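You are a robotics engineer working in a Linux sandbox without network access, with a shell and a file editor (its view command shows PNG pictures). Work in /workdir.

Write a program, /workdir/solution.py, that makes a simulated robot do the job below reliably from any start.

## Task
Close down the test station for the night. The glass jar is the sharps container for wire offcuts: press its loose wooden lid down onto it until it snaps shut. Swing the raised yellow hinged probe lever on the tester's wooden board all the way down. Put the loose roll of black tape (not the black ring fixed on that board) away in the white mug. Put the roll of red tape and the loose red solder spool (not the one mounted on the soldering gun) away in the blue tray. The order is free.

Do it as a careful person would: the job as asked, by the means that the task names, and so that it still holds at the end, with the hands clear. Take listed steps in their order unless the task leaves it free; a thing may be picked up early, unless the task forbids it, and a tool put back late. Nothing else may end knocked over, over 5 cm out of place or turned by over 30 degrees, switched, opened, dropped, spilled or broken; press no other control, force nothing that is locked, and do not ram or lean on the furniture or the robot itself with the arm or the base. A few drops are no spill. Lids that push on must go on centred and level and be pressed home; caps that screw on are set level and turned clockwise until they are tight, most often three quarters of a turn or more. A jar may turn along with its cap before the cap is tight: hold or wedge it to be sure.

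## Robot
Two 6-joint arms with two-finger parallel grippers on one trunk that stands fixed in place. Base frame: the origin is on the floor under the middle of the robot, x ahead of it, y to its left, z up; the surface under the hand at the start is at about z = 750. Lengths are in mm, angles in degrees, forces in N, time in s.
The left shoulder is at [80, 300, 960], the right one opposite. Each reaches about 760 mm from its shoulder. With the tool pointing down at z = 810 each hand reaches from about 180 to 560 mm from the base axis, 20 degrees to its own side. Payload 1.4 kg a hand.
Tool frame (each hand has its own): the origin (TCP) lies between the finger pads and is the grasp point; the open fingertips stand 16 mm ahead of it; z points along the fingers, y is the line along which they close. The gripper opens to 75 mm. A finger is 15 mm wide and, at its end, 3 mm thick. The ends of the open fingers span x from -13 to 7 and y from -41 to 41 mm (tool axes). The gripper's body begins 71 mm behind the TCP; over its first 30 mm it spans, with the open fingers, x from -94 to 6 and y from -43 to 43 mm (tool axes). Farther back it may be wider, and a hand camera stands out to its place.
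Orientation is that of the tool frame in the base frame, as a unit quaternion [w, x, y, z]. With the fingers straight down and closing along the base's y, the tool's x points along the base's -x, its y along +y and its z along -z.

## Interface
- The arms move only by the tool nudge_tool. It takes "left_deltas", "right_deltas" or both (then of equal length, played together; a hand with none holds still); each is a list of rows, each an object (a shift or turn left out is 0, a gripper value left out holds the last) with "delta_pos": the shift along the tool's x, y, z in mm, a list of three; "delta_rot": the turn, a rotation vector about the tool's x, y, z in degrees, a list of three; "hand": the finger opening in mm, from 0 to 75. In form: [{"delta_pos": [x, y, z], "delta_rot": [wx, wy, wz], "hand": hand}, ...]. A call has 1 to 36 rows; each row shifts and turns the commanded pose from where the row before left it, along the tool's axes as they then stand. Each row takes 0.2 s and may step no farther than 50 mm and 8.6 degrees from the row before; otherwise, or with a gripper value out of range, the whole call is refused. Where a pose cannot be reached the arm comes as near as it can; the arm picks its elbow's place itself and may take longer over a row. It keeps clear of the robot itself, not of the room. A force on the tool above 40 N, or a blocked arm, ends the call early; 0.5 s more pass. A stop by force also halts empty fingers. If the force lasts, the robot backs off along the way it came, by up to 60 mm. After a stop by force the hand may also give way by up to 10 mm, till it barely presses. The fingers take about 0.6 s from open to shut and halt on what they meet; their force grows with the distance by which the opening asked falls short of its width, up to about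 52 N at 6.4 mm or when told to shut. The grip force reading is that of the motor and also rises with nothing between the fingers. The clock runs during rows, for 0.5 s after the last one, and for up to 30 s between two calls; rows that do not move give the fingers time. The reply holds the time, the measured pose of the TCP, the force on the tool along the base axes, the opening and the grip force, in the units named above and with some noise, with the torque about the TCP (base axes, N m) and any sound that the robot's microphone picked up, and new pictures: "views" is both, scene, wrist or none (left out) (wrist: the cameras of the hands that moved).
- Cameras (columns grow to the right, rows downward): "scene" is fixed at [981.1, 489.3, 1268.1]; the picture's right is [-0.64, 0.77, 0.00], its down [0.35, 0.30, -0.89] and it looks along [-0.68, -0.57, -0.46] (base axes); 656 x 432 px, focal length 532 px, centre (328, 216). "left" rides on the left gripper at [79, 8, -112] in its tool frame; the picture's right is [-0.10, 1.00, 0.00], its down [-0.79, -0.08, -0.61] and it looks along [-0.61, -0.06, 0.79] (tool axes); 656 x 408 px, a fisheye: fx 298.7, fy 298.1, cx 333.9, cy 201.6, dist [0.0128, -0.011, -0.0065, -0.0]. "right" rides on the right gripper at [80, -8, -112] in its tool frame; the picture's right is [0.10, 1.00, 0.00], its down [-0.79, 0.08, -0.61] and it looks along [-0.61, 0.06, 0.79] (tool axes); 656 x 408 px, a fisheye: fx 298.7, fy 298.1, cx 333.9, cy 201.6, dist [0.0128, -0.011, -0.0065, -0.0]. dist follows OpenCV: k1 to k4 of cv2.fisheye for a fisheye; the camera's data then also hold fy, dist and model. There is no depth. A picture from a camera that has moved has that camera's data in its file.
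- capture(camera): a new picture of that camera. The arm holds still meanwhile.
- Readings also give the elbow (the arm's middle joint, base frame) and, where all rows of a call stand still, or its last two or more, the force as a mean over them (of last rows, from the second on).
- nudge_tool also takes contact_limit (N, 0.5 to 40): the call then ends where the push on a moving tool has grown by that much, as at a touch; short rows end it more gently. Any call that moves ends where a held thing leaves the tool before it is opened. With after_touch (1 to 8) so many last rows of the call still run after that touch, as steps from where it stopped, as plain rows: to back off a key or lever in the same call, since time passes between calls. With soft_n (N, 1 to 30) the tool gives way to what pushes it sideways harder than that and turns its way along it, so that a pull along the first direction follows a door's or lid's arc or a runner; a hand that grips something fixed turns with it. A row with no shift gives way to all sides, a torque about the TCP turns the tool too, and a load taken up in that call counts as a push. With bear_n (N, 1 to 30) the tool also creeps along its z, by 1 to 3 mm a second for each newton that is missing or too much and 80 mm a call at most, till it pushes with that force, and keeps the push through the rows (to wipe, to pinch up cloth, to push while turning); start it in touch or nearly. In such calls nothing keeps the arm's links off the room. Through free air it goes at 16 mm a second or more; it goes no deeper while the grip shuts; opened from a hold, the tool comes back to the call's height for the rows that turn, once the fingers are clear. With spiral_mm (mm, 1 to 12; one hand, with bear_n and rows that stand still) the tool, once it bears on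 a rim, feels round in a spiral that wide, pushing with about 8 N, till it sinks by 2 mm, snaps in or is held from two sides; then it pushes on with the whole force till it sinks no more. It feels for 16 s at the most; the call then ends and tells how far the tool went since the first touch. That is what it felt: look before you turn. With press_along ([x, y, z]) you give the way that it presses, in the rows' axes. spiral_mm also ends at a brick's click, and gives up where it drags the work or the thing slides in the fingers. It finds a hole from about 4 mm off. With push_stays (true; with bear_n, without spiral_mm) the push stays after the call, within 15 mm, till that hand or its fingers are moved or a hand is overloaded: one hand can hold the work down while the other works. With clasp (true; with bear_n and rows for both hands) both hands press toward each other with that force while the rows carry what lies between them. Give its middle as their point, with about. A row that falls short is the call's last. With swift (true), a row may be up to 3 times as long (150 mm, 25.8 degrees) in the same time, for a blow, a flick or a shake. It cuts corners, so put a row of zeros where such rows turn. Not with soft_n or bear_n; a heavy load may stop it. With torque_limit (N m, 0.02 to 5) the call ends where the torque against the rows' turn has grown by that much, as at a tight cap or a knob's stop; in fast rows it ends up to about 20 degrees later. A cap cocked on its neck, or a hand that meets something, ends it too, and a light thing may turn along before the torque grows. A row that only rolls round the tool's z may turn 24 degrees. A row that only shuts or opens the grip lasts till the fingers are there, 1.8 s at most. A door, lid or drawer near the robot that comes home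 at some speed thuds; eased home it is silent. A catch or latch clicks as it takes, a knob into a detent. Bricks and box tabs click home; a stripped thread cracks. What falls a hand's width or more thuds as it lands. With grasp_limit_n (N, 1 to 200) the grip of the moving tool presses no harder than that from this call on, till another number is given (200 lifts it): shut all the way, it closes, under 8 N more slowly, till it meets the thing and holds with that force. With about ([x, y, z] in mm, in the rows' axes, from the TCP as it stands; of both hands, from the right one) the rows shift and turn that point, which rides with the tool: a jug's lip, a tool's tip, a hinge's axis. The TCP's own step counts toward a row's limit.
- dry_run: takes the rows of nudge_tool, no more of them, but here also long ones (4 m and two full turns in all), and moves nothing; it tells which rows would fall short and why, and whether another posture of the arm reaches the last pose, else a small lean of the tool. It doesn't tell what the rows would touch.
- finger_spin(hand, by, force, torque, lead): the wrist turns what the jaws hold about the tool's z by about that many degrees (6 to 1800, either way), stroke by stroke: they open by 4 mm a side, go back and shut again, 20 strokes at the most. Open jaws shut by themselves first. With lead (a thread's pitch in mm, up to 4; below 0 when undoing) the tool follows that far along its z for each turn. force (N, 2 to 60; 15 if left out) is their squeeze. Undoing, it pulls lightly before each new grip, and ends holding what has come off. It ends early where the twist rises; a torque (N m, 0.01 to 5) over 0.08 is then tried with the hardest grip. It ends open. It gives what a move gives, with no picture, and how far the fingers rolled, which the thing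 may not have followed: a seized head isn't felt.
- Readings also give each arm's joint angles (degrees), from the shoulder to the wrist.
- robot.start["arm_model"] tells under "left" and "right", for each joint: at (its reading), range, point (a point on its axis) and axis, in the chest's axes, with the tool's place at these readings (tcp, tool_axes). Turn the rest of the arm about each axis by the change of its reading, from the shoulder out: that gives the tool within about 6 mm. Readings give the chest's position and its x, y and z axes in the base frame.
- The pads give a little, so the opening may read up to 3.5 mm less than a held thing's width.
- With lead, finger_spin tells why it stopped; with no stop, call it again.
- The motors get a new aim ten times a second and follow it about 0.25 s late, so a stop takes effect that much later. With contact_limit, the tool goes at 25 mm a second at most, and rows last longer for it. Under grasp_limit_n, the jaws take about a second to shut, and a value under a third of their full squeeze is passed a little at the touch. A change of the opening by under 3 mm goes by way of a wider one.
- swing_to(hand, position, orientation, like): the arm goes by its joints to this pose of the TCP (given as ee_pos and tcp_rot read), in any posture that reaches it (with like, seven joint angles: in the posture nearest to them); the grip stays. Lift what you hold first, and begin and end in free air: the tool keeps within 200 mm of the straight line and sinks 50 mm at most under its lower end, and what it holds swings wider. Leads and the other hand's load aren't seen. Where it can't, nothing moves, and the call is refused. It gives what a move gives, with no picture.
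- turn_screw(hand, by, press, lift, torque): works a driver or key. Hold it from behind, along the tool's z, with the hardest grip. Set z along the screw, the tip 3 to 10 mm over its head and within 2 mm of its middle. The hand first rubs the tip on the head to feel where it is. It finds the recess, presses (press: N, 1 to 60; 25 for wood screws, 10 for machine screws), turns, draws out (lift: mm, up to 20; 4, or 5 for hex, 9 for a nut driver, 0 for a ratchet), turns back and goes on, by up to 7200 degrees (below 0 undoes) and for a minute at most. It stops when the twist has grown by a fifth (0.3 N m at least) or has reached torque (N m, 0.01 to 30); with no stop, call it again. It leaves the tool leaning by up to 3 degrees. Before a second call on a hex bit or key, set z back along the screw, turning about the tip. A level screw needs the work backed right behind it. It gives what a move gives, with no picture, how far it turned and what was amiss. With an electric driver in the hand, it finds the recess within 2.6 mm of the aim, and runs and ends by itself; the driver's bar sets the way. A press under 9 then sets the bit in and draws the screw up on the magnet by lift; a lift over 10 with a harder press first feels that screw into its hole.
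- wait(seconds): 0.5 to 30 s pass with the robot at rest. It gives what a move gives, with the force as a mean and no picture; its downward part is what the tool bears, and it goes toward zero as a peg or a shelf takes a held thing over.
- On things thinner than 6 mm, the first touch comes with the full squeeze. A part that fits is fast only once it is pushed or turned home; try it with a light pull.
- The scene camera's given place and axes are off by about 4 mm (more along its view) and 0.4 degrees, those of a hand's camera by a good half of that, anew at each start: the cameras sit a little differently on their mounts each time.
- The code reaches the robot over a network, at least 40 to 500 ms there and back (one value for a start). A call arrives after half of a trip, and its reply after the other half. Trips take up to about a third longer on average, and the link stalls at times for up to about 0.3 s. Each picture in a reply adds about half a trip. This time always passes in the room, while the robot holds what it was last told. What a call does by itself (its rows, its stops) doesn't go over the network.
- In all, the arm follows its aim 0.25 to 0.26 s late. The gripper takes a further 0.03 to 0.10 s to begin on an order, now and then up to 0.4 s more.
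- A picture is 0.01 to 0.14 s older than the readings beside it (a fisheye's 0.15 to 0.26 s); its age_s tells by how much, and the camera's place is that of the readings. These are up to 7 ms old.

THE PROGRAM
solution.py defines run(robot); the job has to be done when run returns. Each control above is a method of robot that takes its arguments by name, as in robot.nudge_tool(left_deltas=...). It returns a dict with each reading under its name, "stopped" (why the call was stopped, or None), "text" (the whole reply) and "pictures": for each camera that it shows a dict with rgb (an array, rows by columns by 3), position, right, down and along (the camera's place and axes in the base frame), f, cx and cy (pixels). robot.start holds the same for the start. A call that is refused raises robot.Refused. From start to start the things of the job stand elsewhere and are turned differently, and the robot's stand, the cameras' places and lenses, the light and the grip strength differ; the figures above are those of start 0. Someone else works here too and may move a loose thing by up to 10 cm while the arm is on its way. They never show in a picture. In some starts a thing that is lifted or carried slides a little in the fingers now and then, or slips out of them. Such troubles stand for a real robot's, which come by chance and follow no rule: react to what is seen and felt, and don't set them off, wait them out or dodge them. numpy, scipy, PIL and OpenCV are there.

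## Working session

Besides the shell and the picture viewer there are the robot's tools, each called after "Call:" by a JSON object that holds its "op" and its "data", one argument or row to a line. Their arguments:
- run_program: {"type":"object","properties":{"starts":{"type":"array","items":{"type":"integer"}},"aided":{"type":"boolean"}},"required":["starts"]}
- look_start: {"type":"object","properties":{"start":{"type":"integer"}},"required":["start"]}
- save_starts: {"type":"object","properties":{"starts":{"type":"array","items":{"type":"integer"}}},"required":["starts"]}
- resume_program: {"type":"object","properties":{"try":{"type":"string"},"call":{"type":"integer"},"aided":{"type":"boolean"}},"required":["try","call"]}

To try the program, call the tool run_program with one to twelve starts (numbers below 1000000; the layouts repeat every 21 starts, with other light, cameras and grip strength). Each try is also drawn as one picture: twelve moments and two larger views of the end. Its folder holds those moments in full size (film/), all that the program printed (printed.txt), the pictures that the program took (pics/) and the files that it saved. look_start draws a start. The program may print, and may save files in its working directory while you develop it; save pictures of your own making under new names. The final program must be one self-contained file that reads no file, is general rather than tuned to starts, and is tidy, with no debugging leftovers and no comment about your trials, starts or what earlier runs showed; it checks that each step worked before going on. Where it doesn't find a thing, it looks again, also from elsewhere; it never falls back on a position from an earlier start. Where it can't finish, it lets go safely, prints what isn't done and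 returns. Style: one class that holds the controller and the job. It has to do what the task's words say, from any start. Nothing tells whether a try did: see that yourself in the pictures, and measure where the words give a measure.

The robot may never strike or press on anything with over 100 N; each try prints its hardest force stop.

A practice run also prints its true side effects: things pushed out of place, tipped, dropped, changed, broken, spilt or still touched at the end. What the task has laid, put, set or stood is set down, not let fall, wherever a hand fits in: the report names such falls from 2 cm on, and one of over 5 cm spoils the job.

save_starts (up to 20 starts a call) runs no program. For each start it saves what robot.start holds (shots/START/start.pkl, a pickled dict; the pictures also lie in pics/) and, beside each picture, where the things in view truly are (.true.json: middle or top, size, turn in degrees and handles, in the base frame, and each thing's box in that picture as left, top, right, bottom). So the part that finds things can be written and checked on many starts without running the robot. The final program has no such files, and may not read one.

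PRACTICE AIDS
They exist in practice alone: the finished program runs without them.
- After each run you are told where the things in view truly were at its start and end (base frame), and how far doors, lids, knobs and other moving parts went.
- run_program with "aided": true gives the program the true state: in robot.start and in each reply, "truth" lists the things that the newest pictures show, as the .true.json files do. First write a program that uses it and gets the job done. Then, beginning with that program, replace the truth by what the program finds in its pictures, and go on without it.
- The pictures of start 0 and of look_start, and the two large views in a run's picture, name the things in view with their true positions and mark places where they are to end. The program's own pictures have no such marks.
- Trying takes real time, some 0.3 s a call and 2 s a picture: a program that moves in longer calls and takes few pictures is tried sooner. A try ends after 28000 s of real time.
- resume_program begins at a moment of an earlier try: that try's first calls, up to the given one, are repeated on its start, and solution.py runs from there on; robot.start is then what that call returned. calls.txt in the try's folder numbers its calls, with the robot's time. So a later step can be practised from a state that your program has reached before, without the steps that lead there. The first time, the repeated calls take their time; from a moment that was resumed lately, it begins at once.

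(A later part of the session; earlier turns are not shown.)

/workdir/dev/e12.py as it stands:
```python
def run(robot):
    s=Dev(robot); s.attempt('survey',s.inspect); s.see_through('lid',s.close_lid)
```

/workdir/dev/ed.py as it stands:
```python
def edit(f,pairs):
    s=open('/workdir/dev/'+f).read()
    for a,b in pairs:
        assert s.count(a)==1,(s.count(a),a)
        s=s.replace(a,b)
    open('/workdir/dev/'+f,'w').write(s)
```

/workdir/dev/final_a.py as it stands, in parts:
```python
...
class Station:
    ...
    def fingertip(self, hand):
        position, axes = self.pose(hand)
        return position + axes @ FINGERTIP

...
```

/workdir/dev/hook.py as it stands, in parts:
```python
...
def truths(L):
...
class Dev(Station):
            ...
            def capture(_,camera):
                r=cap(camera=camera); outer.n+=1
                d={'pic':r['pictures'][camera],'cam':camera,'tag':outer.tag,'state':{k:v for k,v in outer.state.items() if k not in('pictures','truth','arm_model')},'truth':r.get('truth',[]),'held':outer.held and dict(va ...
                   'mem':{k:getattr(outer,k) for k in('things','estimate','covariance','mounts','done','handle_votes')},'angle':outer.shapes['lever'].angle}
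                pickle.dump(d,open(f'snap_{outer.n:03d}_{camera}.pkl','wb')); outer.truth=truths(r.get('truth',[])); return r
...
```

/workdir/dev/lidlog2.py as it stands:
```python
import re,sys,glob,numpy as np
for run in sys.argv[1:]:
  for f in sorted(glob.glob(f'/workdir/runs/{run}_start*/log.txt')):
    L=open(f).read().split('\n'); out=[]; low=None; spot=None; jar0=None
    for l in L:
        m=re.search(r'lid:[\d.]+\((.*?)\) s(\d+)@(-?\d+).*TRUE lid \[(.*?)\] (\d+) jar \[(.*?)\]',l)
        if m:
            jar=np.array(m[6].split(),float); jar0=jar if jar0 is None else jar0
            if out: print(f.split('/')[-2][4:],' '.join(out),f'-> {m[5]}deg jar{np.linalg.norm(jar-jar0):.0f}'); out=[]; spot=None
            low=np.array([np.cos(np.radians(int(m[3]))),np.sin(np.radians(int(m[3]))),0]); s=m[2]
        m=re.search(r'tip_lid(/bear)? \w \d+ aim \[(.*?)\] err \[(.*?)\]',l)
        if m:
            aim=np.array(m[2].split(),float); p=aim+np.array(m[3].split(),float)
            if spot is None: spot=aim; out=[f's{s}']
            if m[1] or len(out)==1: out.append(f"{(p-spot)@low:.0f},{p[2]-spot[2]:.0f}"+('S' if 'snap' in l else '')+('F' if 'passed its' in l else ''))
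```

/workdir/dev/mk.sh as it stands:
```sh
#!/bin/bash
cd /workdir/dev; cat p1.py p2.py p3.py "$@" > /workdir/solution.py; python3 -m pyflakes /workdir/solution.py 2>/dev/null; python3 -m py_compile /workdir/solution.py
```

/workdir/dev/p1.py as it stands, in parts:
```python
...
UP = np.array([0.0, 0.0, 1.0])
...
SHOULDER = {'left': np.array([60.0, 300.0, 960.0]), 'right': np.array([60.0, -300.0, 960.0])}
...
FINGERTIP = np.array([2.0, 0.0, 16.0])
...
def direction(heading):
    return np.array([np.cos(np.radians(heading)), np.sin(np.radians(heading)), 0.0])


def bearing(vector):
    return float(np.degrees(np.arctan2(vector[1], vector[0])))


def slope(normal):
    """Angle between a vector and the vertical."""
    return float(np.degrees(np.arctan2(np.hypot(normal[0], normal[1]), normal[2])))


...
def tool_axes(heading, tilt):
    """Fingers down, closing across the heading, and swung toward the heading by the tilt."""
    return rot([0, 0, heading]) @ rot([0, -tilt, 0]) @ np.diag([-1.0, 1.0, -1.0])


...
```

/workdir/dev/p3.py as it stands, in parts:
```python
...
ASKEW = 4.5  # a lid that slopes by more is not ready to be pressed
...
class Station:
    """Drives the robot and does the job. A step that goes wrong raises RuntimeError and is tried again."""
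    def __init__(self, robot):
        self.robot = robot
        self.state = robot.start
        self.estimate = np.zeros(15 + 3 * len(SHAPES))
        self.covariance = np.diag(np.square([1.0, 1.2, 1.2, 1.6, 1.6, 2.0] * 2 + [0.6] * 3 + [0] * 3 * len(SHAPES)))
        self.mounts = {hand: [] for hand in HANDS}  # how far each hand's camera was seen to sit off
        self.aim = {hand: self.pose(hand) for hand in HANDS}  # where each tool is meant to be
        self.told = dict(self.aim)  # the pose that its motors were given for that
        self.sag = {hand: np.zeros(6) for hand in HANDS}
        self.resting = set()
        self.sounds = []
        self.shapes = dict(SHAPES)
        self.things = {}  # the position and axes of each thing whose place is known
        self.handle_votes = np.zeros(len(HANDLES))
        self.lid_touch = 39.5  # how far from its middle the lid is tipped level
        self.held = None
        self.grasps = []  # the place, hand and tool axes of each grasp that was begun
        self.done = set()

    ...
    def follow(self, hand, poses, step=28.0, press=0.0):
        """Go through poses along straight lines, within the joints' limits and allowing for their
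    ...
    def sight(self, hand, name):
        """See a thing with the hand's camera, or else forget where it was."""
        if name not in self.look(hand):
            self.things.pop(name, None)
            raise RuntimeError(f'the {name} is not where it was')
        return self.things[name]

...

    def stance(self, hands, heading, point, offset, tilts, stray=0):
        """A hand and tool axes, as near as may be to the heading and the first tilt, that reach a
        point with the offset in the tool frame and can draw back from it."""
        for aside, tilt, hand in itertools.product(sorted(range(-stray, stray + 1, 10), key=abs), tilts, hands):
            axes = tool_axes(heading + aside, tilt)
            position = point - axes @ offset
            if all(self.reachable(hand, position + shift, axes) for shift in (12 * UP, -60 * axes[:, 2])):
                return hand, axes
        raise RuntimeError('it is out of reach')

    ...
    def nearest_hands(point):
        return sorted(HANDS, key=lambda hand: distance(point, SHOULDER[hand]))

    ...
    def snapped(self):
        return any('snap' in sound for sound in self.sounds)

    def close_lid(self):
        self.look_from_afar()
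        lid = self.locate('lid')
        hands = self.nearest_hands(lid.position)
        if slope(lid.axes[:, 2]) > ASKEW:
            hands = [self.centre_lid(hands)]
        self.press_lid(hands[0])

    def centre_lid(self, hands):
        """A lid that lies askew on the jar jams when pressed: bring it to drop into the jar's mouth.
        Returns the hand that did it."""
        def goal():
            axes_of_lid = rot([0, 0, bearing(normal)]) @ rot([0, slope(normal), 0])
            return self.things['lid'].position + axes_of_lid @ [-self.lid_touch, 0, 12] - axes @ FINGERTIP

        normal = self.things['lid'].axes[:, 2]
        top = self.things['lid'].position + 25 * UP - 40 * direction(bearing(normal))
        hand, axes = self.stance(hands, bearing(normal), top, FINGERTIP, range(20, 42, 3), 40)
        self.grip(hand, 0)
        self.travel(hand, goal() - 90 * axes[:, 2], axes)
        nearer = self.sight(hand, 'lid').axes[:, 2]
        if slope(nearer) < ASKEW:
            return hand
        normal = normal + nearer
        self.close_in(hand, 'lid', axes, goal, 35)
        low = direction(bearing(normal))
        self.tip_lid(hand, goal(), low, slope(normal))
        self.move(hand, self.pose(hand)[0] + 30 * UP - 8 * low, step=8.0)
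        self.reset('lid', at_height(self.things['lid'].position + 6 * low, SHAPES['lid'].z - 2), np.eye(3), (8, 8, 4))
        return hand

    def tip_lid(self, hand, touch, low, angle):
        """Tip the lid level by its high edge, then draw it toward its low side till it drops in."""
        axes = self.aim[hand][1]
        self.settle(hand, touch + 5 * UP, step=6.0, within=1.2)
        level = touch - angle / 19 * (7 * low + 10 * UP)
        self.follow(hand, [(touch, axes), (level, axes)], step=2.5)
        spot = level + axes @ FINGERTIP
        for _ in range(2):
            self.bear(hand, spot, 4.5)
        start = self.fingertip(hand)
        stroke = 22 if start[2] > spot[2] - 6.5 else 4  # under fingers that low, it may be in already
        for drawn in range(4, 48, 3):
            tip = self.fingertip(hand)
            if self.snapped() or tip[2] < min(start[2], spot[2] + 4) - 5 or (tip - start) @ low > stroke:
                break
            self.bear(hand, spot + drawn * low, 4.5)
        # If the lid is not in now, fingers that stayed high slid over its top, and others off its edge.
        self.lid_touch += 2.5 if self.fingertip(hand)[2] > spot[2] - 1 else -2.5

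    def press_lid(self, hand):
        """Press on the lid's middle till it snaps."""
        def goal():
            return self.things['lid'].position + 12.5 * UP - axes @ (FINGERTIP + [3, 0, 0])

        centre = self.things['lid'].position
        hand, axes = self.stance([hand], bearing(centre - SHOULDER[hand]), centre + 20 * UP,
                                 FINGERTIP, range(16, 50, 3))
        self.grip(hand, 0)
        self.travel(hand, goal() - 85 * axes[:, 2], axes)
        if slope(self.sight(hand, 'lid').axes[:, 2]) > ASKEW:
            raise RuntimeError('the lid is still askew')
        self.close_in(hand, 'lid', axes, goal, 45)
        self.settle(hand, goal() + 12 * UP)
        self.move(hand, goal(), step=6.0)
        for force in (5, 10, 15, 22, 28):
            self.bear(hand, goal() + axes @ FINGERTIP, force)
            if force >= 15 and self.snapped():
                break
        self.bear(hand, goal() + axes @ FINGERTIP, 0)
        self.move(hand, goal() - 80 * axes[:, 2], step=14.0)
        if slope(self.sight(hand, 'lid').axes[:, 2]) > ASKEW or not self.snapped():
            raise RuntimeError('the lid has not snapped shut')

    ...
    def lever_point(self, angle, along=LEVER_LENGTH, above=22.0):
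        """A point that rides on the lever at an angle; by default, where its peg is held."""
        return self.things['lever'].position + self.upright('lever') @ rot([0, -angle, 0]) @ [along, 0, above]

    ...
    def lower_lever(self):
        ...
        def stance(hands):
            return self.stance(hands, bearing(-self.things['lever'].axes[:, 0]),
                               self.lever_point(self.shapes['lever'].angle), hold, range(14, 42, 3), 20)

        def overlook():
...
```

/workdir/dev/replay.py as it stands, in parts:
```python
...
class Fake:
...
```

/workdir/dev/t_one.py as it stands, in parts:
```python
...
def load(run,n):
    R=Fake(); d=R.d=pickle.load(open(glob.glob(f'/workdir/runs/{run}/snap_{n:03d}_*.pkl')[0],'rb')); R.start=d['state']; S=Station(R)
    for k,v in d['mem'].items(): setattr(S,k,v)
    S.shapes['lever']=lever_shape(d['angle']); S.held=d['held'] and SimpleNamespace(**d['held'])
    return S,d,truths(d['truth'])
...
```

View /workdir/dev/z.png

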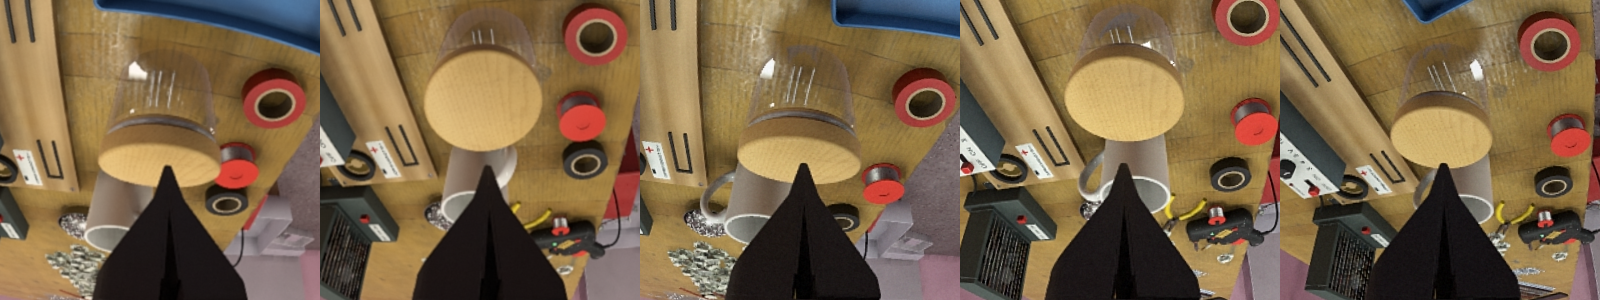

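```bash
cd /workdir/dev; cat > e13.py <<'E'
def run(robot):
    s=Dev(robot); T=truths(s.robot.capture(camera='scene')['truth']); print('lid',T.get('lid'),T.get('tilt'),'jar',T.get('jar'),'tip',s.fingertip('right'))
E
./mk.sh hook.py e13.py
```

```text
(no output)
```

Call:
{"op": "resume_program", "data": {
  "try": "031_start204",
  "call": 47,
  "aided": true
}}

```text
start 204: the program ran to its end; ended at 82 s after 1 calls; force stops 0; side effects: parts tub/cap is still touched; picture: runs/033_start204/film.png
truly, at the start (base frame, mm): glass storage jar middle [530.0, -64.0, 792.0], turned -135.0 degrees; probe lever middle [570.0, -281.0, 823.0], turned to 95.0 degrees (shut 0.0, open 95.0); insulating tape middle [617.0, 172.0, 759.0], turned -51.0 degrees; mug middle [656.0, 7.0, 797.0], turned -37.0 degrees; solder spool middle [523.0, 112.0, 764.0], turned -107.0 degrees; blue tray middle [356.0, -118.0, 765.0], turned -122.0 degrees; insulating tape middle [433.0, 4.0, 759.0], turned -101.0 degrees; kitchen scale tare button middle [162.0, -261.0, 769.0], slid to -0.0 (shut 0.0, open 2.0); kitchen scale middle [262.0, -283.0, 759.0], turned -135.0 degrees; lid middle [527.0, -67.0, 844.0], turned -135.0 degrees
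truly, at the end (base frame, mm): glass storage jar middle [531.0, -63.0, 792.0], turned -135.0 degrees; probe lever middle [570.0, -281.0, 823.0], turned to 95.0 degrees (shut 0.0, open 95.0); insulating tape middle [617.0, 172.0, 759.0], turned -51.0 degrees; mug middle [656.0, 7.0, 797.0], turned -37.0 degrees; solder spool middle [523.0, 112.0, 764.0], turned -107.0 degrees; blue tray middle [356.0, -118.0, 765.0], turned -122.0 degrees; insulating tape middle [433.0, 4.0, 759.0], turned -101.0 degrees; lid middle [531.0, -63.0, 841.0], turned -132.0 degrees; short wire middle [526.0, -59.0, 756.0], turned -135.0 degrees; short wire middle [535.0, -68.0, 756.0], turned -135.0 degrees; short wire middle [539.0, -72.0, 756.0], turned -135.0 degrees; test button middle [660.0, -242.0, 817.0], slid to -0.0 (shut 0.0, open 4.0); voltage dial middle [696.0, -212.0, 820.0], turned to 0.0 degrees (shut -40.0, open 40.0); soldering gun plug middle [490.0, 90.0, 665.0], turned -135.0 degrees; tester power switch middle [735.0, -170.0, 818.0], slid to 0.0 (shut 0.0, open 12.0); kitchen scale middle [262.0, -283.0, 759.0], turned -135.0 degrees
truly, parts that move: probe lever turns from 0 (shut) to 95 (open) degrees: 95 at the start, 95 to 95 on the way, 95 at the end; kitchen scale tare button slides from 0 (shut) to 2 (open) mm: -0 at the start, -0 to -0 on the way, -0 at the end; test button slides from 0 (shut) to 4 (open) mm: -0 at the start, -0 to -0 on the way, -0 at the end; voltage dial turns from -40 (shut) to 40 (open) degrees: 0 at the start, 0 to 0 on the way, 0 at the end; tester power switch slides from 0 (shut) to 12 (open) mm: 0 at the start, 0 to 0 on the way, 0 at the end; top bench drawer unit drawer slides from 0 (shut) to 315 (open) mm: 0 at the start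, 0 to 0 on the way, 0 at the end
lid [531. -63. 840.] 5 jar [531. -63. 792.] tip [484.3 -79.  847.3]
```

```bash
cd /workdir/dev; cat > /tmp/e.py <<'E'
import sys; sys.path.insert(0,'/workdir/dev')
from ed import edit
edit('p1.py',[('''def slope(normal):''','''def around(heading, stray):
    """Headings that stray from one by no more than so much, the nearest first."""
    return [heading + aside for aside in sorted(range(-stray, stray + 1, 10), key=abs)]


def slope(normal):''')])
edit('p3.py',[('''    def stance(self, hands, heading, point, offset, tilts, stray=0):
        """A hand and tool axes, as near as may be to the heading and the first tilt, that reach a
        point with the offset in the tool frame and can draw back from it."""
        for aside, tilt, hand in itertools.product(sorted(range(-stray, stray + 1, 10), key=abs), tilts, hands):
            axes = tool_axes(heading + aside, tilt)
''','''    def stance(self, hands, headings, tilts, point, offset):
        """The first of the headings, tilts and hands that reach a point with the offset in the tool
        frame and can draw back from it. Returns the hand and the tool's axes."""
        for heading, tilt, hand in itertools.product(headings, tilts, hands):
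            axes = tool_axes(heading, tilt)
'''),
('''        hand, axes = self.stance(hands, bearing(normal), top, FINGERTIP, range(20, 42, 3), 40)
''','''        headings = around(bearing(normal), 40) + around(bearing(normal) + 180, 130)  # to push, or else to pull
        hand, axes = self.stance(hands, headings, range(20, 48, 3), top, FINGERTIP)
'''),
('''        hand, axes = self.stance([hand], bearing(centre - SHOULDER[hand]), centre + 20 * UP,
                                 FINGERTIP, range(16, 50, 3))
''','''        hand, axes = self.stance([hand], [bearing(centre - SHOULDER[hand])], range(16, 50, 3),
                                 centre + 20 * UP, FINGERTIP)
'''),
('''            return self.stance(hands, bearing(-self.things['lever'].axes[:, 0]),
                               self.lever_point(self.shapes['lever'].angle), hold, range(14, 42, 3), 20)
''','''            return self.stance(hands, around(bearing(-self.things['lever'].axes[:, 0]), 20), range(14, 42, 3),
                               self.lever_point(self.shapes['lever'].angle), hold)
'''),
('''        level = touch - angle / 19 * (7 * low + 10 * UP)
        self.follow(hand, [(touch, axes), (level, axes)], step=2.5)
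        spot = level + axes @ FINGERTIP
''','''        level = touch - 0.37 * angle * low - 0.75 * (angle - 5.5) * UP
        self.follow(hand, [(touch, axes), (level, axes)], step=2.5)
        spot, felt = level + axes @ FINGERTIP, self.fingertip(hand)[2]
'''),
('''        stroke = 22 if start[2] > spot[2] - 6.5 else 4  # under fingers that low, it may be in already
''','''        stroke = 22 if start[2] > max(felt - 10, spot[2] - 6.5) else 4  # or it may be in already
'''),
])
E
python3 /tmp/e.py; ./mk.sh hook.py e12.py; cat > t_st.py <<'E'
from replay import *
import collections
R=Fake(); R.start=pickle.load(open('/workdir/shots/0/start.pkl','rb')); S=Station(R)
for c in ((530,-64),(495,-28),(530,7),(580,-20),(440,-60)):
    c=np.array([*c,843.]); out=[]
    for b in range(-180,180,30):
        try:
            h,a=S.stance(S.nearest_hands(c),around(b,40)+around(b+180,130),range(20,48,3),c+25*UP-40*direction(b),FINGERTIP); out.append(f"{b}:{h[0]}{(bearing(a[:,2])-b+180)%360-180:.0f}/{180-slope(a[:,2]):.0f}")
        except RuntimeError: out.append(f'{b}:NONE')
    print(c[:2],*out)
E
python3 t_st.py
```

```text
[530. -64.] -180:r-180/29 -150:r-180/26 -120:l40/41 -90:l0/41 -60:l0/26 -30:l0/26 0:r0/20 30:r0/20 60:r0/20 90:r0/38 120:r-40/32 150:r180/32
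[495. -28.] -180:r-180/26 -150:r-180/23 -120:l30/35 -90:l0/29 -60:l0/20 -30:l0/20 0:r0/20 30:r0/20 60:r0/20 90:r0/26 120:r-30/32 150:r180/32
[530.   7.] -180:l-180/35 -150:r-180/35 -120:l30/44 -90:l0/38 -60:l0/20 -30:l0/20 0:l0/20 30:r0/20 60:r0/20 90:r0/38 120:r-30/44 150:l180/32
[580. -20.] -180:r-180/44 -150:r-180/41 -120:r-180/44 -90:l10/47 -60:l0/32 -30:l0/29 0:r0/26 30:r0/23 60:r0/29 90:r-10/41 120:l-180/47 150:l180/44
[440. -60.] -180:r-180/20 -150:r-180/20 -120:l20/32 -90:l0/20 -60:l0/20 -30:r0/20 0:r0/20 30:r0/20 60:r0/20 90:r0/20 120:r-20/26 150:r180/20
```

Call:
{"op": "resume_program", "data": {
  "try": "031_start209",
  "call": 26,
  "aided": true
}}

```text
start 209: the program ran to its end; ended at 127 s after 46 calls; force stops 0; side effects: none; picture: runs/034_start209/film.png
truly, at the start (base frame, mm): glass storage jar middle [495.0, -28.0, 792.0], turned -135.0 degrees; probe lever middle [534.0, -246.0, 823.0], turned to 95.0 degrees (shut 0.0, open 95.0); insulating tape middle [537.0, 170.0, 759.0], turned -135.0 degrees; mug middle [612.0, 56.0, 797.0], turned -177.0 degrees; solder spool middle [490.0, 103.0, 764.0], turned -162.0 degrees; blue tray middle [365.0, -109.0, 765.0], turned 43.0 degrees; insulating tape middle [412.0, 37.0, 759.0], turned -25.0 degrees; led tester cord middle [514.0, -343.0, 776.0]; led tester plug middle [516.0, -460.0, 787.0], turned -135.0 degrees; kitchen scale middle [226.0, -247.0, 759.0], turned -135.0 degrees; fume fan cord middle [576.0, -314.0, 761.0]; fume fan plug middle [445.0, -530.0, 787.0], turned -135.0 degrees; test button middle [625.0, -206.0, 817.0], slid to -0.0 (shut 0.0, open 4.0); soldering gun plug middle [455.0, 125.0, 665.0], turned -135.0 degrees; lid middle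 [492.0, -32.0, 844.0], turned -135.0 degrees; voltage dial middle [660.0, -177.0, 820.0], turned to 0.0 degrees (shut -40.0, open 40.0)
truly, at the end (base frame, mm): glass storage jar middle [495.0, -29.0, 792.0], turned -135.0 degrees; probe lever middle [534.0, -246.0, 823.0], turned to 95.0 degrees (shut 0.0, open 95.0); insulating tape middle [537.0, 170.0, 759.0], turned -135.0 degrees; mug middle [612.0, 56.0, 797.0], turned -177.0 degrees; solder spool middle [490.0, 103.0, 764.0], turned -162.0 degrees; blue tray middle [365.0, -109.0, 765.0], turned 43.0 degrees; insulating tape middle [412.0, 37.0, 759.0], turned -25.0 degrees; lid middle [495.0, -29.0, 838.0], turned -125.0 degrees; test button middle [625.0, -206.0, 817.0], slid to -0.0 (shut 0.0, open 4.0); voltage dial middle [660.0, -177.0, 820.0], turned to 0.0 degrees (shut -40.0, open 40.0); tester power switch middle [700.0, -134.0, 818.0], slid to 0.0 (shut 0.0, open 12.0); soldering gun plug middle [455.0, 125.0, 665.0], turned -135.0 degrees; fume fan cord middle [576.0, -314.0, 761.0]; led tester cord middle [514.0, -343.0, 776.0]; kitchen scale middle [226.0, -247.0, 759.0], turned -135.0 degrees; steel wool middle [771.0, 99.0, 768.0], turned -135.0 degrees
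truly, parts that move: probe lever turns from 0 (shut) to 95 (open) degrees: 95 at the start, 95 to 95 on the way, 95 at the end; test button slides from 0 (shut) to 4 (open) mm: -0 at the start, -0 to -0 on the way, -0 at the end; voltage dial turns from -40 (shut) to 40 (open) degrees: 0 at the start, 0 to 0 on the way, 0 at the end; tester power switch slides from 0 (shut) to 12 (open) mm: 0 at the start, 0 to 0 on the way, 0 at the end
```

```bash
cd /workdir/dev; python3 lidlog2.py 034; grep -h "TRUE\|TROUBLE" ../runs/034_start209/log.txt | sed 's/LOOK \([0-9]*\).*lid:/LOOK \1 lid:/; s/tray:[^ ]* //; s/lever:[^ ]* //' | head -12
```

```text
start209 s6 -1,2 -1,2 -2,1 -0,2 2,2 5,2 6,2 15,-6 -> 0deg jar0
[68] LOOK 3 lid:0.74(-3,-2,-1) s6@169 TRUE lid [497. -29. 843.] 8 jar [495. -29. 792.]
[74] LOOK 4 lid:0.53(5,2,-1) s6@165 TRUE lid [497. -29. 843.] 8 jar [495. -29. 792.]
[81] LOOK 5 lid:0.36(7,2,-1) s6@171 TRUE lid [497. -29. 843.] 8 jar [495. -29. 792.]
[106] LOOK 6 lid:0.60(5,3,-0) s1@25 TRUE lid [495. -29. 838.] 0 jar [495. -29. 792.]
[112] LOOK 7 lid:0.51(5,3,-0) s1@29 TRUE lid [495. -29. 838.] 0 jar [495. -29. 792.]
[127] LOOK 8 lid:0.58(5,3,-0) s1@28 TRUE lid [495. -29. 838.] 0 jar [495. -29. 792.]
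```

```bash
cd /workdir/dev; cat > /tmp/e.py <<'E'
import sys; sys.path.insert(0,'/workdir/dev')
from ed import edit
edit('p3.py',[('''        if slope(lid.axes[:, 2]) > ASKEW:
            hands = [self.centre_lid(hands)]
''','''        if self.jammed or slope(lid.axes[:, 2]) > ASKEW:
            hands = [self.centre_lid(hands)]
'''),
('''        if slope(nearer) < ASKEW:
''','''        if slope(nearer) < ASKEW and not self.jammed:
'''),
('''        self.held = None
        self.grasps''','''        self.jammed = False  # whether it was pressed and did not snap
        self.held = None
        self.grasps'''),
('''        if slope(self.sight(hand, 'lid').axes[:, 2]) > ASKEW or not self.snapped():
''','''        self.jammed = not self.snapped()
        if self.jammed or slope(self.sight(hand, 'lid').axes[:, 2]) > ASKEW:
'''),
])
E
python3 /tmp/e.py; ./mk.sh hook.py
```

```text
(no output)
```

Call:
{"op": "run_program", "data": {
  "starts": [200,202,91,92,93,94,95,96],
  "aided": true
}}

```text
start 200: the program ran to its end; ended at 214 s after 124 calls; force stops 0; side effects: none; picture: runs/035_start200/film.png
truly, at the start (base frame, mm): glass storage jar middle [495.0, -28.0, 792.0], turned -135.0 degrees; probe lever middle [534.0, -246.0, 823.0], turned to 95.0 degrees (shut 0.0, open 95.0); insulating tape middle [564.0, 152.0, 759.0], turned -29.0 degrees; mug middle [627.0, 44.0, 797.0], turned -97.0 degrees; solder spool middle [459.0, 86.0, 764.0], turned 175.0 degrees; blue tray middle [350.0, -110.0, 765.0], turned -132.0 degrees; insulating tape middle [392.0, 21.0, 759.0], turned -114.0 degrees; led tester cord middle [514.0, -343.0, 776.0]; led tester plug middle [516.0, -460.0, 787.0], turned -135.0 degrees; kitchen scale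 middle [226.0, -247.0, 759.0], turned -135.0 degrees; fume fan cord middle [576.0, -314.0, 761.0]; fume fan plug middle [445.0, -530.0, 787.0], turned -135.0 degrees; test button middle [625.0, -206.0, 817.0], slid to -0.0 (shut 0.0, open 4.0); soldering gun plug middle [455.0, 125.0, 665.0], turned -135.0 degrees; lid middle [492.0, -32.0, 844.0], turned -135.0 degrees; voltage dial middle [660.0, -177.0, 820.0], turned to 0.0 degrees (shut -40.0, open 40.0)
truly, at the end (base frame, mm): glass storage jar middle [495.0, -28.0, 792.0], turned -135.0 degrees; probe lever middle [497.0, -209.0, 780.0], turned to -0.0 degrees (shut 0.0, open 95.0); mug middle [627.0, 44.0, 797.0], turned -97.0 degrees; solder spool middle [313.0, -76.0, 768.0], turned -168.0 degrees; blue tray middle [349.0, -111.0, 765.0], turned -132.0 degrees; insulating tape middle [380.0, -139.0, 763.0], turned -92.0 degrees; kitchen scale middle [226.0, -247.0, 759.0], turned -135.0 degrees; led tester cord middle [514.0, -343.0, 776.0]; fume fan plug middle [445.0, -530.0, 787.0], turned -135.0 degrees; led tester plug middle [516.0, -460.0, 787.0], turned -135.0 degrees; fume fan cord middle [576.0, -314.0, 761.0]; test button middle [625.0, -206.0, 817.0], slid to -0.0 (shut 0.0, open 4.0); lid middle [495.0, -28.0, 838.0], turned -136.0 degrees; soldering gun plug middle [455.0, 125.0, 665.0], turned -135.0 degrees; voltage dial middle [660.0, -177.0, 820.0], turned to 0.0 degrees (shut -40.0, open 40.0); soldering gun middle [700.0, 338.0, 766.0], turned -133.0 degrees
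truly, parts that move: probe lever turns from 0 (shut) to 95 (open) degrees: 95 at the start, 0 to 95 on the way, -0 at the end; test button slides from 0 (shut) to 4 (open) mm: -0 at the start, -0 to -0 on the way, -0 at the end; voltage dial turns from -40 (shut) to 40 (open) degrees: 0 at the start, 0 to 0 on the way, 0 at the end; tester power switch slides from 0 (shut) to 12 (open) mm: 0 at the start, 0 to 0 on the way, 0 at the end; kitchen scale tare button slides from 0 (shut) to 2 (open) mm: -0 at the start, -0 to -0 on the way, -0 at the end; pliers handle turns from 0 (shut) to 32 (open) degrees: 17 at the start, 17 to 17 on the way, 17 at the end; gun power switch slides from 0 (shut) to 8 (open) mm: 8 at the start, 8 to 8 on the way, 8 at the end
The test station is closed down.

start 202: the program ran to its end; ended at 249 s after 120 calls; force stops 0; side effects: none; picture: runs/035_start202/film.png
truly, at the start (base frame, mm): glass storage jar middle [495.0, -28.0, 792.0], turned -135.0 degrees; probe lever middle [534.0, -246.0, 823.0], turned to 95.0 degrees (shut 0.0, open 95.0); insulating tape middle [561.0, 159.0, 759.0], turned -30.0 degrees; mug middle [635.0, 98.0, 797.0], turned 45.0 degrees; solder spool middle [429.0, 109.0, 764.0], turned 123.0 degrees; blue tray middle [366.0, -144.0, 765.0], turned -140.0 degrees; insulating tape middle [383.0, 13.0, 759.0], turned 41.0 degrees; soldering gun plug middle [455.0, 125.0, 665.0], turned -135.0 degrees; gun power switch middle [664.0, 307.0, 786.0], slid to 8.0 (shut 0.0, open 8.0); kitchen scale middle [226.0, -247.0, 759.0], turned -135.0 degrees; soldering gun middle [700.0, 338.0, 766.0], turned -133.0 degrees; lid middle [492.0, -32.0, 844.0], turned -135.0 degrees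; long-nose pliers middle [722.0, 234.0, 755.0], turned -162.0 degrees; solder feed trigger middle [718.0, 385.0, 763.0], slid to -0.0 (shut 0.0, open 9.0); short wire middle [491.0, -24.0, 756.0], turned -135.0 degrees; pliers handle middle [719.0, 199.0, 755.0], turned to 17.0 degrees (shut 0.0, open 32.0)
truly, at the end (base frame, mm): glass storage jar middle [495.0, -28.0, 792.0], turned -135.0 degrees; probe lever middle [497.0, -209.0, 780.0], turned to -0.0 degrees (shut 0.0, open 95.0); mug middle [635.0, 98.0, 797.0], turned 45.0 degrees; solder spool middle [333.0, -110.0, 768.0], turned 109.0 degrees; blue tray middle [366.0, -144.0, 765.0], turned -140.0 degrees; insulating tape middle [392.0, -181.0, 763.0], turned 57.0 degrees; kitchen scale middle [226.0, -247.0, 759.0], turned -135.0 degrees; led tester cord middle [514.0, -343.0, 776.0]; fume fan plug middle [445.0, -530.0, 787.0], turned -135.0 degrees; led tester plug middle [516.0, -460.0, 787.0], turned -135.0 degrees; fume fan cord middle [576.0, -314.0, 761.0]; test button middle [625.0, -206.0, 817.0], slid to -0.0 (shut 0.0, open 4.0); lid middle [495.0, -28.0, 838.0], turned -138.0 degrees; soldering gun plug middle [455.0, 125.0, 665.0], turned -135.0 degrees; gun power switch middle [664.0, 307.0, 786.0], slid to 8.0 (shut 0.0, open 8.0); voltage dial middle [660.0, -177.0, 820.0], turned to 0.0 degrees (shut -40.0, open 40.0)
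truly, parts that move: probe lever turns from 0 (shut) to 95 (open) degrees: 95 at the start, 0 to 95 on the way, -0 at the end; gun power switch slides from 0 (shut) to 8 (open) mm: 8 at the start, 8 to 8 on the way, 8 at the end; solder feed trigger slides from 0 (shut) to 9 (open) mm: -0 at the start, -0 to -0 on the way, -0 at the end; pliers handle turns from 0 (shut) to 32 (open) degrees: 17 at the start, 17 to 17 on the way, 17 at the end; test button slides from 0 (shut) to 4 (open) mm: -0 at the start, -0 to -0 on the way, -0 at the end; voltage dial turns from -40 (shut) to 40 (open) degrees: 0 at the start, 0 to 0 on the way, 0 at the end; tester power switch slides from 0 (shut) to 12 (open) mm: 0 at the start, 0 to 0 on the way, 0 at the end; kitchen scale tare button slides from 0 (shut) to 2 (open) mm: -0 at the start, -0 to -0 on the way, -0 at the end
The test station is closed down.

start 91: the program ran to its end; ended at 211 s after 112 calls; force stops 0; side effects: none; picture: runs/035_start91/film.png
truly, at the start (base frame, mm): glass storage jar middle [495.0, -28.0, 792.0], turned -135.0 degrees; probe lever middle [534.0, -246.0, 823.0], turned to 95.0 degrees (shut 0.0, open 95.0); insulating tape middle [591.0, 165.0, 759.0], turned 80.0 degrees; mug middle [630.0, 50.0, 797.0], turned -135.0 degrees; solder spool middle [445.0, 127.0, 764.0], turned -160.0 degrees; blue tray middle [327.0, -99.0, 765.0], turned -133.0 degrees; insulating tape middle [381.0, 22.0, 759.0], turned 25.0 degrees; soldering gun plug middle [455.0, 125.0, 665.0], turned -135.0 degrees; kitchen scale middle [226.0, -247.0, 759.0], turned -135.0 degrees; soldering gun middle [700.0, 338.0, 766.0], turned -133.0 degrees; lid middle [492.0, -32.0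, 844.0], turned -135.0 degrees; long-nose pliers middle [722.0, 234.0, 755.0], turned -162.0 degrees; solder feed trigger middle [718.0, 385.0, 763.0], slid to -0.0 (shut 0.0, open 9.0); short wire middle [491.0, -24.0, 756.0], turned -135.0 degrees; pliers handle middle [719.0, 199.0, 755.0], turned to 17.0 degrees (shut 0.0, open 32.0); short wire middle [499.0, -32.0, 756.0], turned -135.0 degrees
truly, at the end (base frame, mm): glass storage jar middle [495.0, -28.0, 792.0], turned -135.0 degrees; probe lever middle [497.0, -209.0, 780.0], turned to -0.0 degrees (shut 0.0, open 95.0); mug middle [630.0, 50.0, 797.0], turned -135.0 degrees; solder spool middle [291.0, -62.0, 768.0], turned 167.0 degrees; blue tray middle [327.0, -99.0, 765.0], turned -133.0 degrees; insulating tape middle [354.0, -128.0, 763.0], turned -65.0 degrees; kitchen scale middle [226.0, -247.0, 759.0], turned -135.0 degrees; led tester cord middle [514.0, -343.0, 776.0]; fume fan plug middle [445.0, -530.0, 787.0], turned -135.0 degrees; led tester plug middle [516.0, -460.0, 787.0], turned -135.0 degrees; fume fan cord middle [576.0, -314.0, 761.0]; lid middle [495.0, -28.0, 837.0], turned -139.0 degrees; test button middle [625.0, -206.0, 817.0], slid to -0.0 (shut 0.0, open 4.0); soldering gun plug middle [455.0, 125.0, 665.0], turned -135.0 degrees; voltage dial middle [660.0, -177.0, 820.0], turned to 0.0 degrees (shut -40.0, open 40.0); soldering gun middle [700.0, 338.0, 766.0], turned -133.0 degrees
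truly, parts that move: probe lever turns from 0 (shut) to 95 (open) degrees: 95 at the start, -0 to 95 on the way, -0 at the end; solder feed trigger slides from 0 (shut) to 9 (open) mm: -0 at the start, -0 to -0 on the way, -0 at the end; pliers handle turns from 0 (shut) to 32 (open) degrees: 17 at the start, 17 to 17 on the way, 17 at the end; test button slides from 0 (shut) to 4 (open) mm: -0 at the start, -0 to -0 on the way, -0 at the end; voltage dial turns from -40 (shut) to 40 (open) degrees: 0 at the start, 0 to 0 on the way, 0 at the end; tester power switch slides from 0 (shut) to 12 (open) mm: 0 at the start, 0 to 0 on the way, 0 at the end; gun power switch slides from 0 (shut) to 8 (open) mm: 8 at the start, 8 to 8 on the way, 8 at the end
The test station is closed down.

start 92: the program ran to its end; ended at 258 s after 146 calls; force stops 0; side effects: none; picture: runs/035_start92/film.png
truly, at the start (base frame, mm): glass storage jar middle [495.0, -28.0, 792.0], turned -135.0 degrees; probe lever middle [534.0, -246.0, 823.0], turned to 95.0 degrees (shut 0.0, open 95.0); insulating tape middle [566.0, 178.0, 759.0], turned 175.0 degrees; mug middle [626.0, 45.0, 797.0], turned -109.0 degrees; solder spool middle [492.0, 110.0, 764.0], turned -146.0 degrees; blue tray middle [333.0, -73.0, 765.0], turned -134.0 degrees; insulating tape middle [378.0, 47.0, 759.0], turned -28.0 degrees; kitchen scale middle [226.0, -247.0, 759.0], turned -135.0 degrees; lid middle [492.0, -32.0, 844.0], turned -135.0 degrees; soldering gun plug middle [455.0, 125.0, 665.0], turned -135.0 degrees; led tester cord middle [514.0, -343.0, 776.0]
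truly, at the end (base frame, mm): glass storage jar middle [495.0, -28.0, 792.0], turned -135.0 degrees; probe lever middle [497.0, -209.0, 780.0], turned to -0.0 degrees (shut 0.0, open 95.0); mug middle [626.0, 45.0, 797.0], turned -109.0 degrees; solder spool middle [298.0, -41.0, 768.0], turned 169.0 degrees; blue tray middle [333.0, -73.0, 765.0], turned -134.0 degrees; insulating tape middle [361.0, -103.0, 763.0], turned -101.0 degrees; kitchen scale middle [226.0, -247.0, 759.0], turned -135.0 degrees; led tester cord middle [514.0, -343.0, 776.0]; fume fan plug middle [445.0, -530.0, 787.0], turned -135.0 degrees; led tester plug middle [516.0, -460.0, 787.0], turned -135.0 degrees; fume fan cord middle [576.0, -314.0, 761.0]; test button middle [625.0, -206.0, 817.0], slid to -0.0 (shut 0.0, open 4.0); lid middle [495.0, -28.0, 838.0], turned -134.0 degrees; soldering gun plug middle [455.0, 125.0, 665.0], turned -135.0 degrees; voltage dial middle [660.0, -177.0, 820.0], turned to 0.0 degrees (shut -40.0, open 40.0); soldering gun middle [700.0, 338.0, 766.0], turned -133.0 degrees
truly, parts that move: probe lever turns from 0 (shut) to 95 (open) degrees: 95 at the start, 0 to 95 on the way, -0 at the end; test button slides from 0 (shut) to 4 (open) mm: -0 at the start, -0 to -0 on the way, -0 at the end; voltage dial turns from -40 (shut) to 40 (open) degrees: 0 at the start, 0 to 0 on the way, 0 at the end; tester power switch slides from 0 (shut) to 12 (open) mm: 0 at the start, 0 to 0 on the way, 0 at the end; pliers handle turns from 0 (shut) to 32 (open) degrees: 17 at the start, 17 to 17 on the way, 17 at the end; gun power switch slides from 0 (shut) to 8 (open) mm: 8 at the start, 8 to 8 on the way, 8 at the end
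spool: stopped in row 9 (left hand): the held thing left the tool; the commanded pose is now the measured one
spool: the spool has been moved
The test station is closed down.

start 93: the program ran to its end; ended at 226 s after 116 calls; force stops 0; side effects: none; picture: runs/035_start93/film.png
truly, at the start (base frame, mm): glass storage jar middle [530.0, -64.0, 792.0], turned -135.0 degrees; probe lever middle [570.0, -281.0, 823.0], turned to 95.0 degrees (shut 0.0, open 95.0); insulating tape middle [581.0, 111.0, 759.0], turned -163.0 degrees; mug middle [661.0, 25.0, 797.0], turned 73.0 degrees; solder spool middle [495.0, 71.0, 764.0], turned -135.0 degrees; blue tray middle [371.0, -151.0, 765.0], turned -136.0 degrees; insulating tape middle [455.0, 10.0, 759.0], turned -44.0 degrees; kitchen scale tare button middle [162.0, -261.0, 769.0], slid to -0.0 (shut 0.0, open 2.0); kitchen scale middle [262.0, -283.0, 759.0], turned -135.0 degrees; lid middle [527.0, -67.0, 844.0], turned -135.0 degrees
truly, at the end (base frame, mm): glass storage jar middle [531.0, -64.0, 792.0], turned -135.0 degrees; probe lever middle [532.0, -244.0, 780.0], turned to -0.0 degrees (shut 0.0, open 95.0); mug middle [661.0, 25.0, 797.0], turned 74.0 degrees; solder spool middle [338.0, -115.0, 768.0], turned 167.0 degrees; blue tray middle [371.0, -151.0, 765.0], turned -135.0 degrees; insulating tape middle [395.0, -190.0, 763.0], turned -147.0 degrees; kitchen scale middle [262.0, -283.0, 759.0], turned -135.0 degrees; kitchen scale tare button middle [162.0, -261.0, 769.0], slid to -0.0 (shut 0.0, open 2.0); led tester cord middle [550.0, -379.0, 776.0]; fume fan plug middle [481.0, -566.0, 787.0], turned -135.0 degrees; led tester plug middle [552.0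, -495.0, 787.0], turned -135.0 degrees; lid middle [531.0, -64.0, 837.0], turned -136.0 degrees; fume fan cord middle [612.0, -350.0, 761.0]; test button middle [660.0, -242.0, 817.0], slid to -0.0 (shut 0.0, open 4.0); soldering gun plug middle [490.0, 90.0, 665.0], turned -135.0 degrees; voltage dial middle [696.0, -212.0, 820.0], turned to 0.0 degrees (shut -40.0, open 40.0)
truly, parts that move: probe lever turns from 0 (shut) to 95 (open) degrees: 95 at the start, -0 to 95 on the way, -0 at the end; kitchen scale tare button slides from 0 (shut) to 2 (open) mm: -0 at the start, -0 to -0 on the way, -0 at the end; test button slides from 0 (shut) to 4 (open) mm: -0 at the start, -0 to -0 on the way, -0 at the end; voltage dial turns from -40 (shut) to 40 (open) degrees: 0 at the start, 0 to 0 on the way, 0 at the end; tester power switch slides from 0 (shut) to 12 (open) mm: 0 at the start, 0 to 0 on the way, 0 at the end; top bench drawer unit drawer slides from 0 (shut) to 315 (open) mm: 0 at the start, 0 to 0 on the way, 0 at the end; pliers handle turns from 0 (shut) to 32 (open) degrees: 17 at the start, 17 to 17 on the way, 17 at the end; gun power switch slides from 0 (shut) to 8 (open) mm: 8 at the start, 8 to 8 on the way, 8 at the end
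The test station is closed down.

start 94: the program ran to its end; ended at 233 s after 118 calls; force stops 0; side effects: none; picture: runs/035_start94/film.png
truly, at the start (base frame, mm): glass storage jar middle [495.0, -28.0, 792.0], turned -135.0 degrees; probe lever middle [534.0, -246.0, 823.0], turned to 95.0 degrees (shut 0.0, open 95.0); insulating tape middle [545.0, 165.0, 759.0], turned 35.0 degrees; mug middle [602.0, 51.0, 797.0], turned 116.0 degrees; solder spool middle [477.0, 83.0, 764.0], turned -38.0 degrees; blue tray middle [334.0, -99.0, 765.0], turned 51.0 degrees; insulating tape middle [407.0, 30.0, 759.0], turned 75.0 degrees; kitchen scale middle [226.0, -247.0, 759.0], turned -135.0 degrees; lid middle [492.0, -32.0, 844.0], turned -135.0 degrees; soldering gun plug middle [455.0, 125.0, 665.0], turned -135.0 degrees; led tester cord middle [514.0, -343.0, 776.0]
truly, at the end (base frame, mm): glass storage jar middle [495.0, -28.0, 792.0], turned -135.0 degrees; probe lever middle [497.0, -209.0, 780.0], turned to -0.0 degrees (shut 0.0, open 95.0); mug middle [602.0, 51.0, 797.0], turned 116.0 degrees; solder spool middle [299.0, -69.0, 768.0], turned -23.0 degrees; blue tray middle [334.0, -100.0, 765.0], turned 51.0 degrees; insulating tape middle [367.0, -128.0, 763.0], turned 78.0 degrees; kitchen scale middle [226.0, -247.0, 759.0], turned -135.0 degrees; led tester cord middle [514.0, -343.0, 776.0]; fume fan plug middle [445.0, -530.0, 787.0], turned -135.0 degrees; led tester plug middle [516.0, -460.0, 787.0], turned -135.0 degrees; fume fan cord middle [576.0, -314.0, 761.0]; soldering gun plug middle [455.0, 125.0, 665.0], turned -135.0 degrees; test button middle [625.0, -206.0, 817.0], slid to -0.0 (shut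 0.0, open 4.0); lid middle [495.0, -28.0, 838.0], turned -137.0 degrees; voltage dial middle [660.0, -177.0, 820.0], turned to 0.0 degrees (shut -40.0, open 40.0); soldering gun middle [700.0, 338.0, 766.0], turned -133.0 degrees
truly, parts that move: probe lever turns from 0 (shut) to 95 (open) degrees: 95 at the start, -0 to 95 on the way, -0 at the end; test button slides from 0 (shut) to 4 (open) mm: -0 at the start, -0 to -0 on the way, -0 at the end; voltage dial turns from -40 (shut) to 40 (open) degrees: 0 at the start, 0 to 0 on the way, 0 at the end; tester power switch slides from 0 (shut) to 12 (open) mm: 0 at the start, 0 to 0 on the way, 0 at the end; top bench drawer unit drawer slides from 0 (shut) to 315 (open) mm: 0 at the start, 0 to 0 on the way, 0 at the end; pliers handle turns from 0 (shut) to 32 (open) degrees: 17 at the start, 17 to 17 on the way, 17 at the end; kitchen scale tare button slides from 0 (shut) to 2 (open) mm: -0 at the start, -0 to -0 on the way, -0 at the end; gun power switch slides from 0 (shut) to 8 (open) mm: 8 at the start, 8 to 8 on the way, 8 at the end
The test station is closed down.

start 95: the program ran to its end; ended at 199 s after 115 calls; force stops 0; side effects: none; picture: runs/035_start95/film.png
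truly, at the start (base frame, mm): glass storage jar middle [495.0, -28.0, 792.0], turned -135.0 degrees; probe lever middle [534.0, -246.0, 823.0], turned to 95.0 degrees (shut 0.0, open 95.0); insulating tape middle [564.0, 152.0, 759.0], turned -29.0 degrees; mug middle [627.0, 44.0, 797.0], turned -97.0 degrees; solder spool middle [459.0, 86.0, 764.0], turned 175.0 degrees; blue tray middle [350.0, -110.0, 765.0], turned -132.0 degrees; insulating tape middle [392.0, 21.0, 759.0], turned -114.0 degrees; led tester cord middle [514.0, -343.0, 776.0]; kitchen scale middle [226.0, -247.0, 759.0], turned -135.0 degrees; fume fan cord middle [576.0, -314.0, 761.0]; led tester plug middle [516.0, -460.0, 787.0], turned -135.0 degrees; fume fan plug middle [445.0, -530.0, 787.0], turned -135.0 degrees; test button middle [625.0, -206.0, 817.0], slid to -0.0 (shut 0.0, open 4.0); soldering gun plug middle [455.0, 125.0, 665.0], turned -135.0 degrees; lid middle [492.0, -32.0, 844.0], turned -135.0 degrees; voltage dial middle [660.0, -177.0, 820.0], turned to 0.0 degrees (shut -40.0, open 40.0)
truly, at the end (base frame, mm): glass storage jar middle [495.0, -28.0, 792.0], turned -135.0 degrees; probe lever middle [497.0, -209.0, 780.0], turned to -0.0 degrees (shut 0.0, open 95.0); mug middle [627.0, 44.0, 797.0], turned -97.0 degrees; solder spool middle [316.0, -77.0, 768.0], turned -168.0 degrees; blue tray middle [350.0, -110.0, 765.0], turned -132.0 degrees; insulating tape middle [380.0, -140.0, 763.0], turned -143.0 degrees; kitchen scale middle [226.0, -247.0, 759.0], turned -135.0 degrees; kitchen scale tare button middle [127.0, -226.0, 769.0], slid to -0.0 (shut 0.0, open 2.0); led tester cord middle [514.0, -343.0, 776.0]; fume fan plug middle [445.0, -530.0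, 787.0], turned -135.0 degrees; led tester plug middle [516.0, -460.0, 787.0], turned -135.0 degrees; fume fan cord middle [576.0, -314.0, 761.0]; lid middle [495.0, -28.0, 838.0], turned -135.0 degrees; test button middle [625.0, -206.0, 817.0], slid to -0.0 (shut 0.0, open 4.0); soldering gun plug middle [455.0, 125.0, 665.0], turned -135.0 degrees; voltage dial middle [660.0, -177.0, 820.0], turned to 0.0 degrees (shut -40.0, open 40.0)
truly, parts that move: probe lever turns from 0 (shut) to 95 (open) degrees: 95 at the start, -0 to 95 on the way, -0 at the end; test button slides from 0 (shut) to 4 (open) mm: -0 at the start, -0 to -0 on the way, -0 at the end; voltage dial turns from -40 (shut) to 40 (open) degrees: 0 at the start, 0 to 0 on the way, 0 at the end; kitchen scale tare button slides from 0 (shut) to 2 (open) mm: -0 at the start, -0 to -0 on the way, -0 at the end; tester power switch slides from 0 (shut) to 12 (open) mm: 0 at the start, 0 to 0 on the way, 0 at the end; pliers handle turns from 0 (shut) to 32 (open) degrees: 17 at the start, 17 to 17 on the way, 17 at the end; gun power switch slides from 0 (shut) to 8 (open) mm: 8 at the start, 8 to 8 on the way, 8 at the end
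The test station is closed down.

start 96: the program ran to its end; ended at 213 s after 129 calls; force stops 0; side effects: none; picture: runs/035_start96/film.png
truly, at the start (base frame, mm): glass storage jar middle [530.0, 7.0, 792.0], turned -135.0 degrees; probe lever middle [570.0, -210.0, 823.0], turned to 95.0 degrees (shut 0.0, open 95.0); insulating tape middle [610.0, 211.0, 759.0], turned -176.0 degrees; mug middle [670.0, 133.0, 797.0], turned 45.0 degrees; solder spool middle [513.0, 123.0, 764.0], turned -22.0 degrees; blue tray middle [385.0, -74.0, 765.0], turned -132.0 degrees; insulating tape middle [416.0, 77.0, 759.0], turned -112.0 degrees; kitchen scale tare button middle [162.0, -190.0, 769.0], slid to -0.0 (shut 0.0, open 2.0); kitchen scale middle [262.0, -212.0, 759.0], turned -135.0 degrees; lid middle [527.0, 3.0, 844.0], turned -135.0 degrees; soldering gun plug middle [490.0, 160.0, 665.0], turned -135.0 degrees; led tester cord middle [550.0, -308.0, 776.0]
truly, at the end (base frame, mm): glass storage jar middle [530.0, 7.0, 792.0], turned -135.0 degrees; probe lever middle [532.0, -173.0, 780.0], turned to -0.0 degrees (shut 0.0, open 95.0); mug middle [670.0, 133.0, 797.0], turned 45.0 degrees; solder spool middle [350.0, -42.0, 768.0], turned 10.0 degrees; blue tray middle [386.0, -74.0, 765.0], turned -132.0 degrees; insulating tape middle [419.0, -103.0, 763.0], turned -113.0 degrees; kitchen scale middle [262.0, -212.0, 759.0], turned -135.0 degrees; kitchen scale tare button middle [162.0, -190.0, 769.0], slid to -0.0 (shut 0.0, open 2.0); fume fan plug middle [481.0, -495.0, 787.0], turned -135.0 degrees; led tester cord middle [550.0, -308.0, 776.0]; led tester plug middle [552.0, -424.0, 787.0], turned -135.0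 degrees; fume fan cord middle [612.0, -279.0, 761.0]; soldering gun plug middle [490.0, 160.0, 665.0], turned -135.0 degrees; lid middle [531.0, 8.0, 838.0], turned -134.0 degrees; test button middle [660.0, -171.0, 817.0], slid to -0.0 (shut 0.0, open 4.0)
truly, parts that move: probe lever turns from 0 (shut) to 95 (open) degrees: 95 at the start, -0 to 95 on the way, -0 at the end; kitchen scale tare button slides from 0 (shut) to 2 (open) mm: -0 at the start, -0 to -0 on the way, -0 at the end; test button slides from 0 (shut) to 4 (open) mm: -0 at the start, -0 to -0 on the way, -0 at the end; voltage dial turns from -40 (shut) to 40 (open) degrees: 0 at the start, 0 to 0 on the way, 0 at the end; tester power switch slides from 0 (shut) to 12 (open) mm: 0 at the start, 0 to 0 on the way, 0 at the end; top bench drawer unit drawer slides from 0 (shut) to 315 (open) mm: 0 at the start, 0 to 0 on the way, 0 at the end; pliers handle turns from 0 (shut) to 32 (open) degrees: 17 at the start, 17 to 17 on the way, 17 at the end; gun power switch slides from 0 (shut) to 8 (open) mm: 8 at the start, 8 to 8 on the way, 8 at the end
red tape: the red tape has been moved
The test station is closed down.
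```

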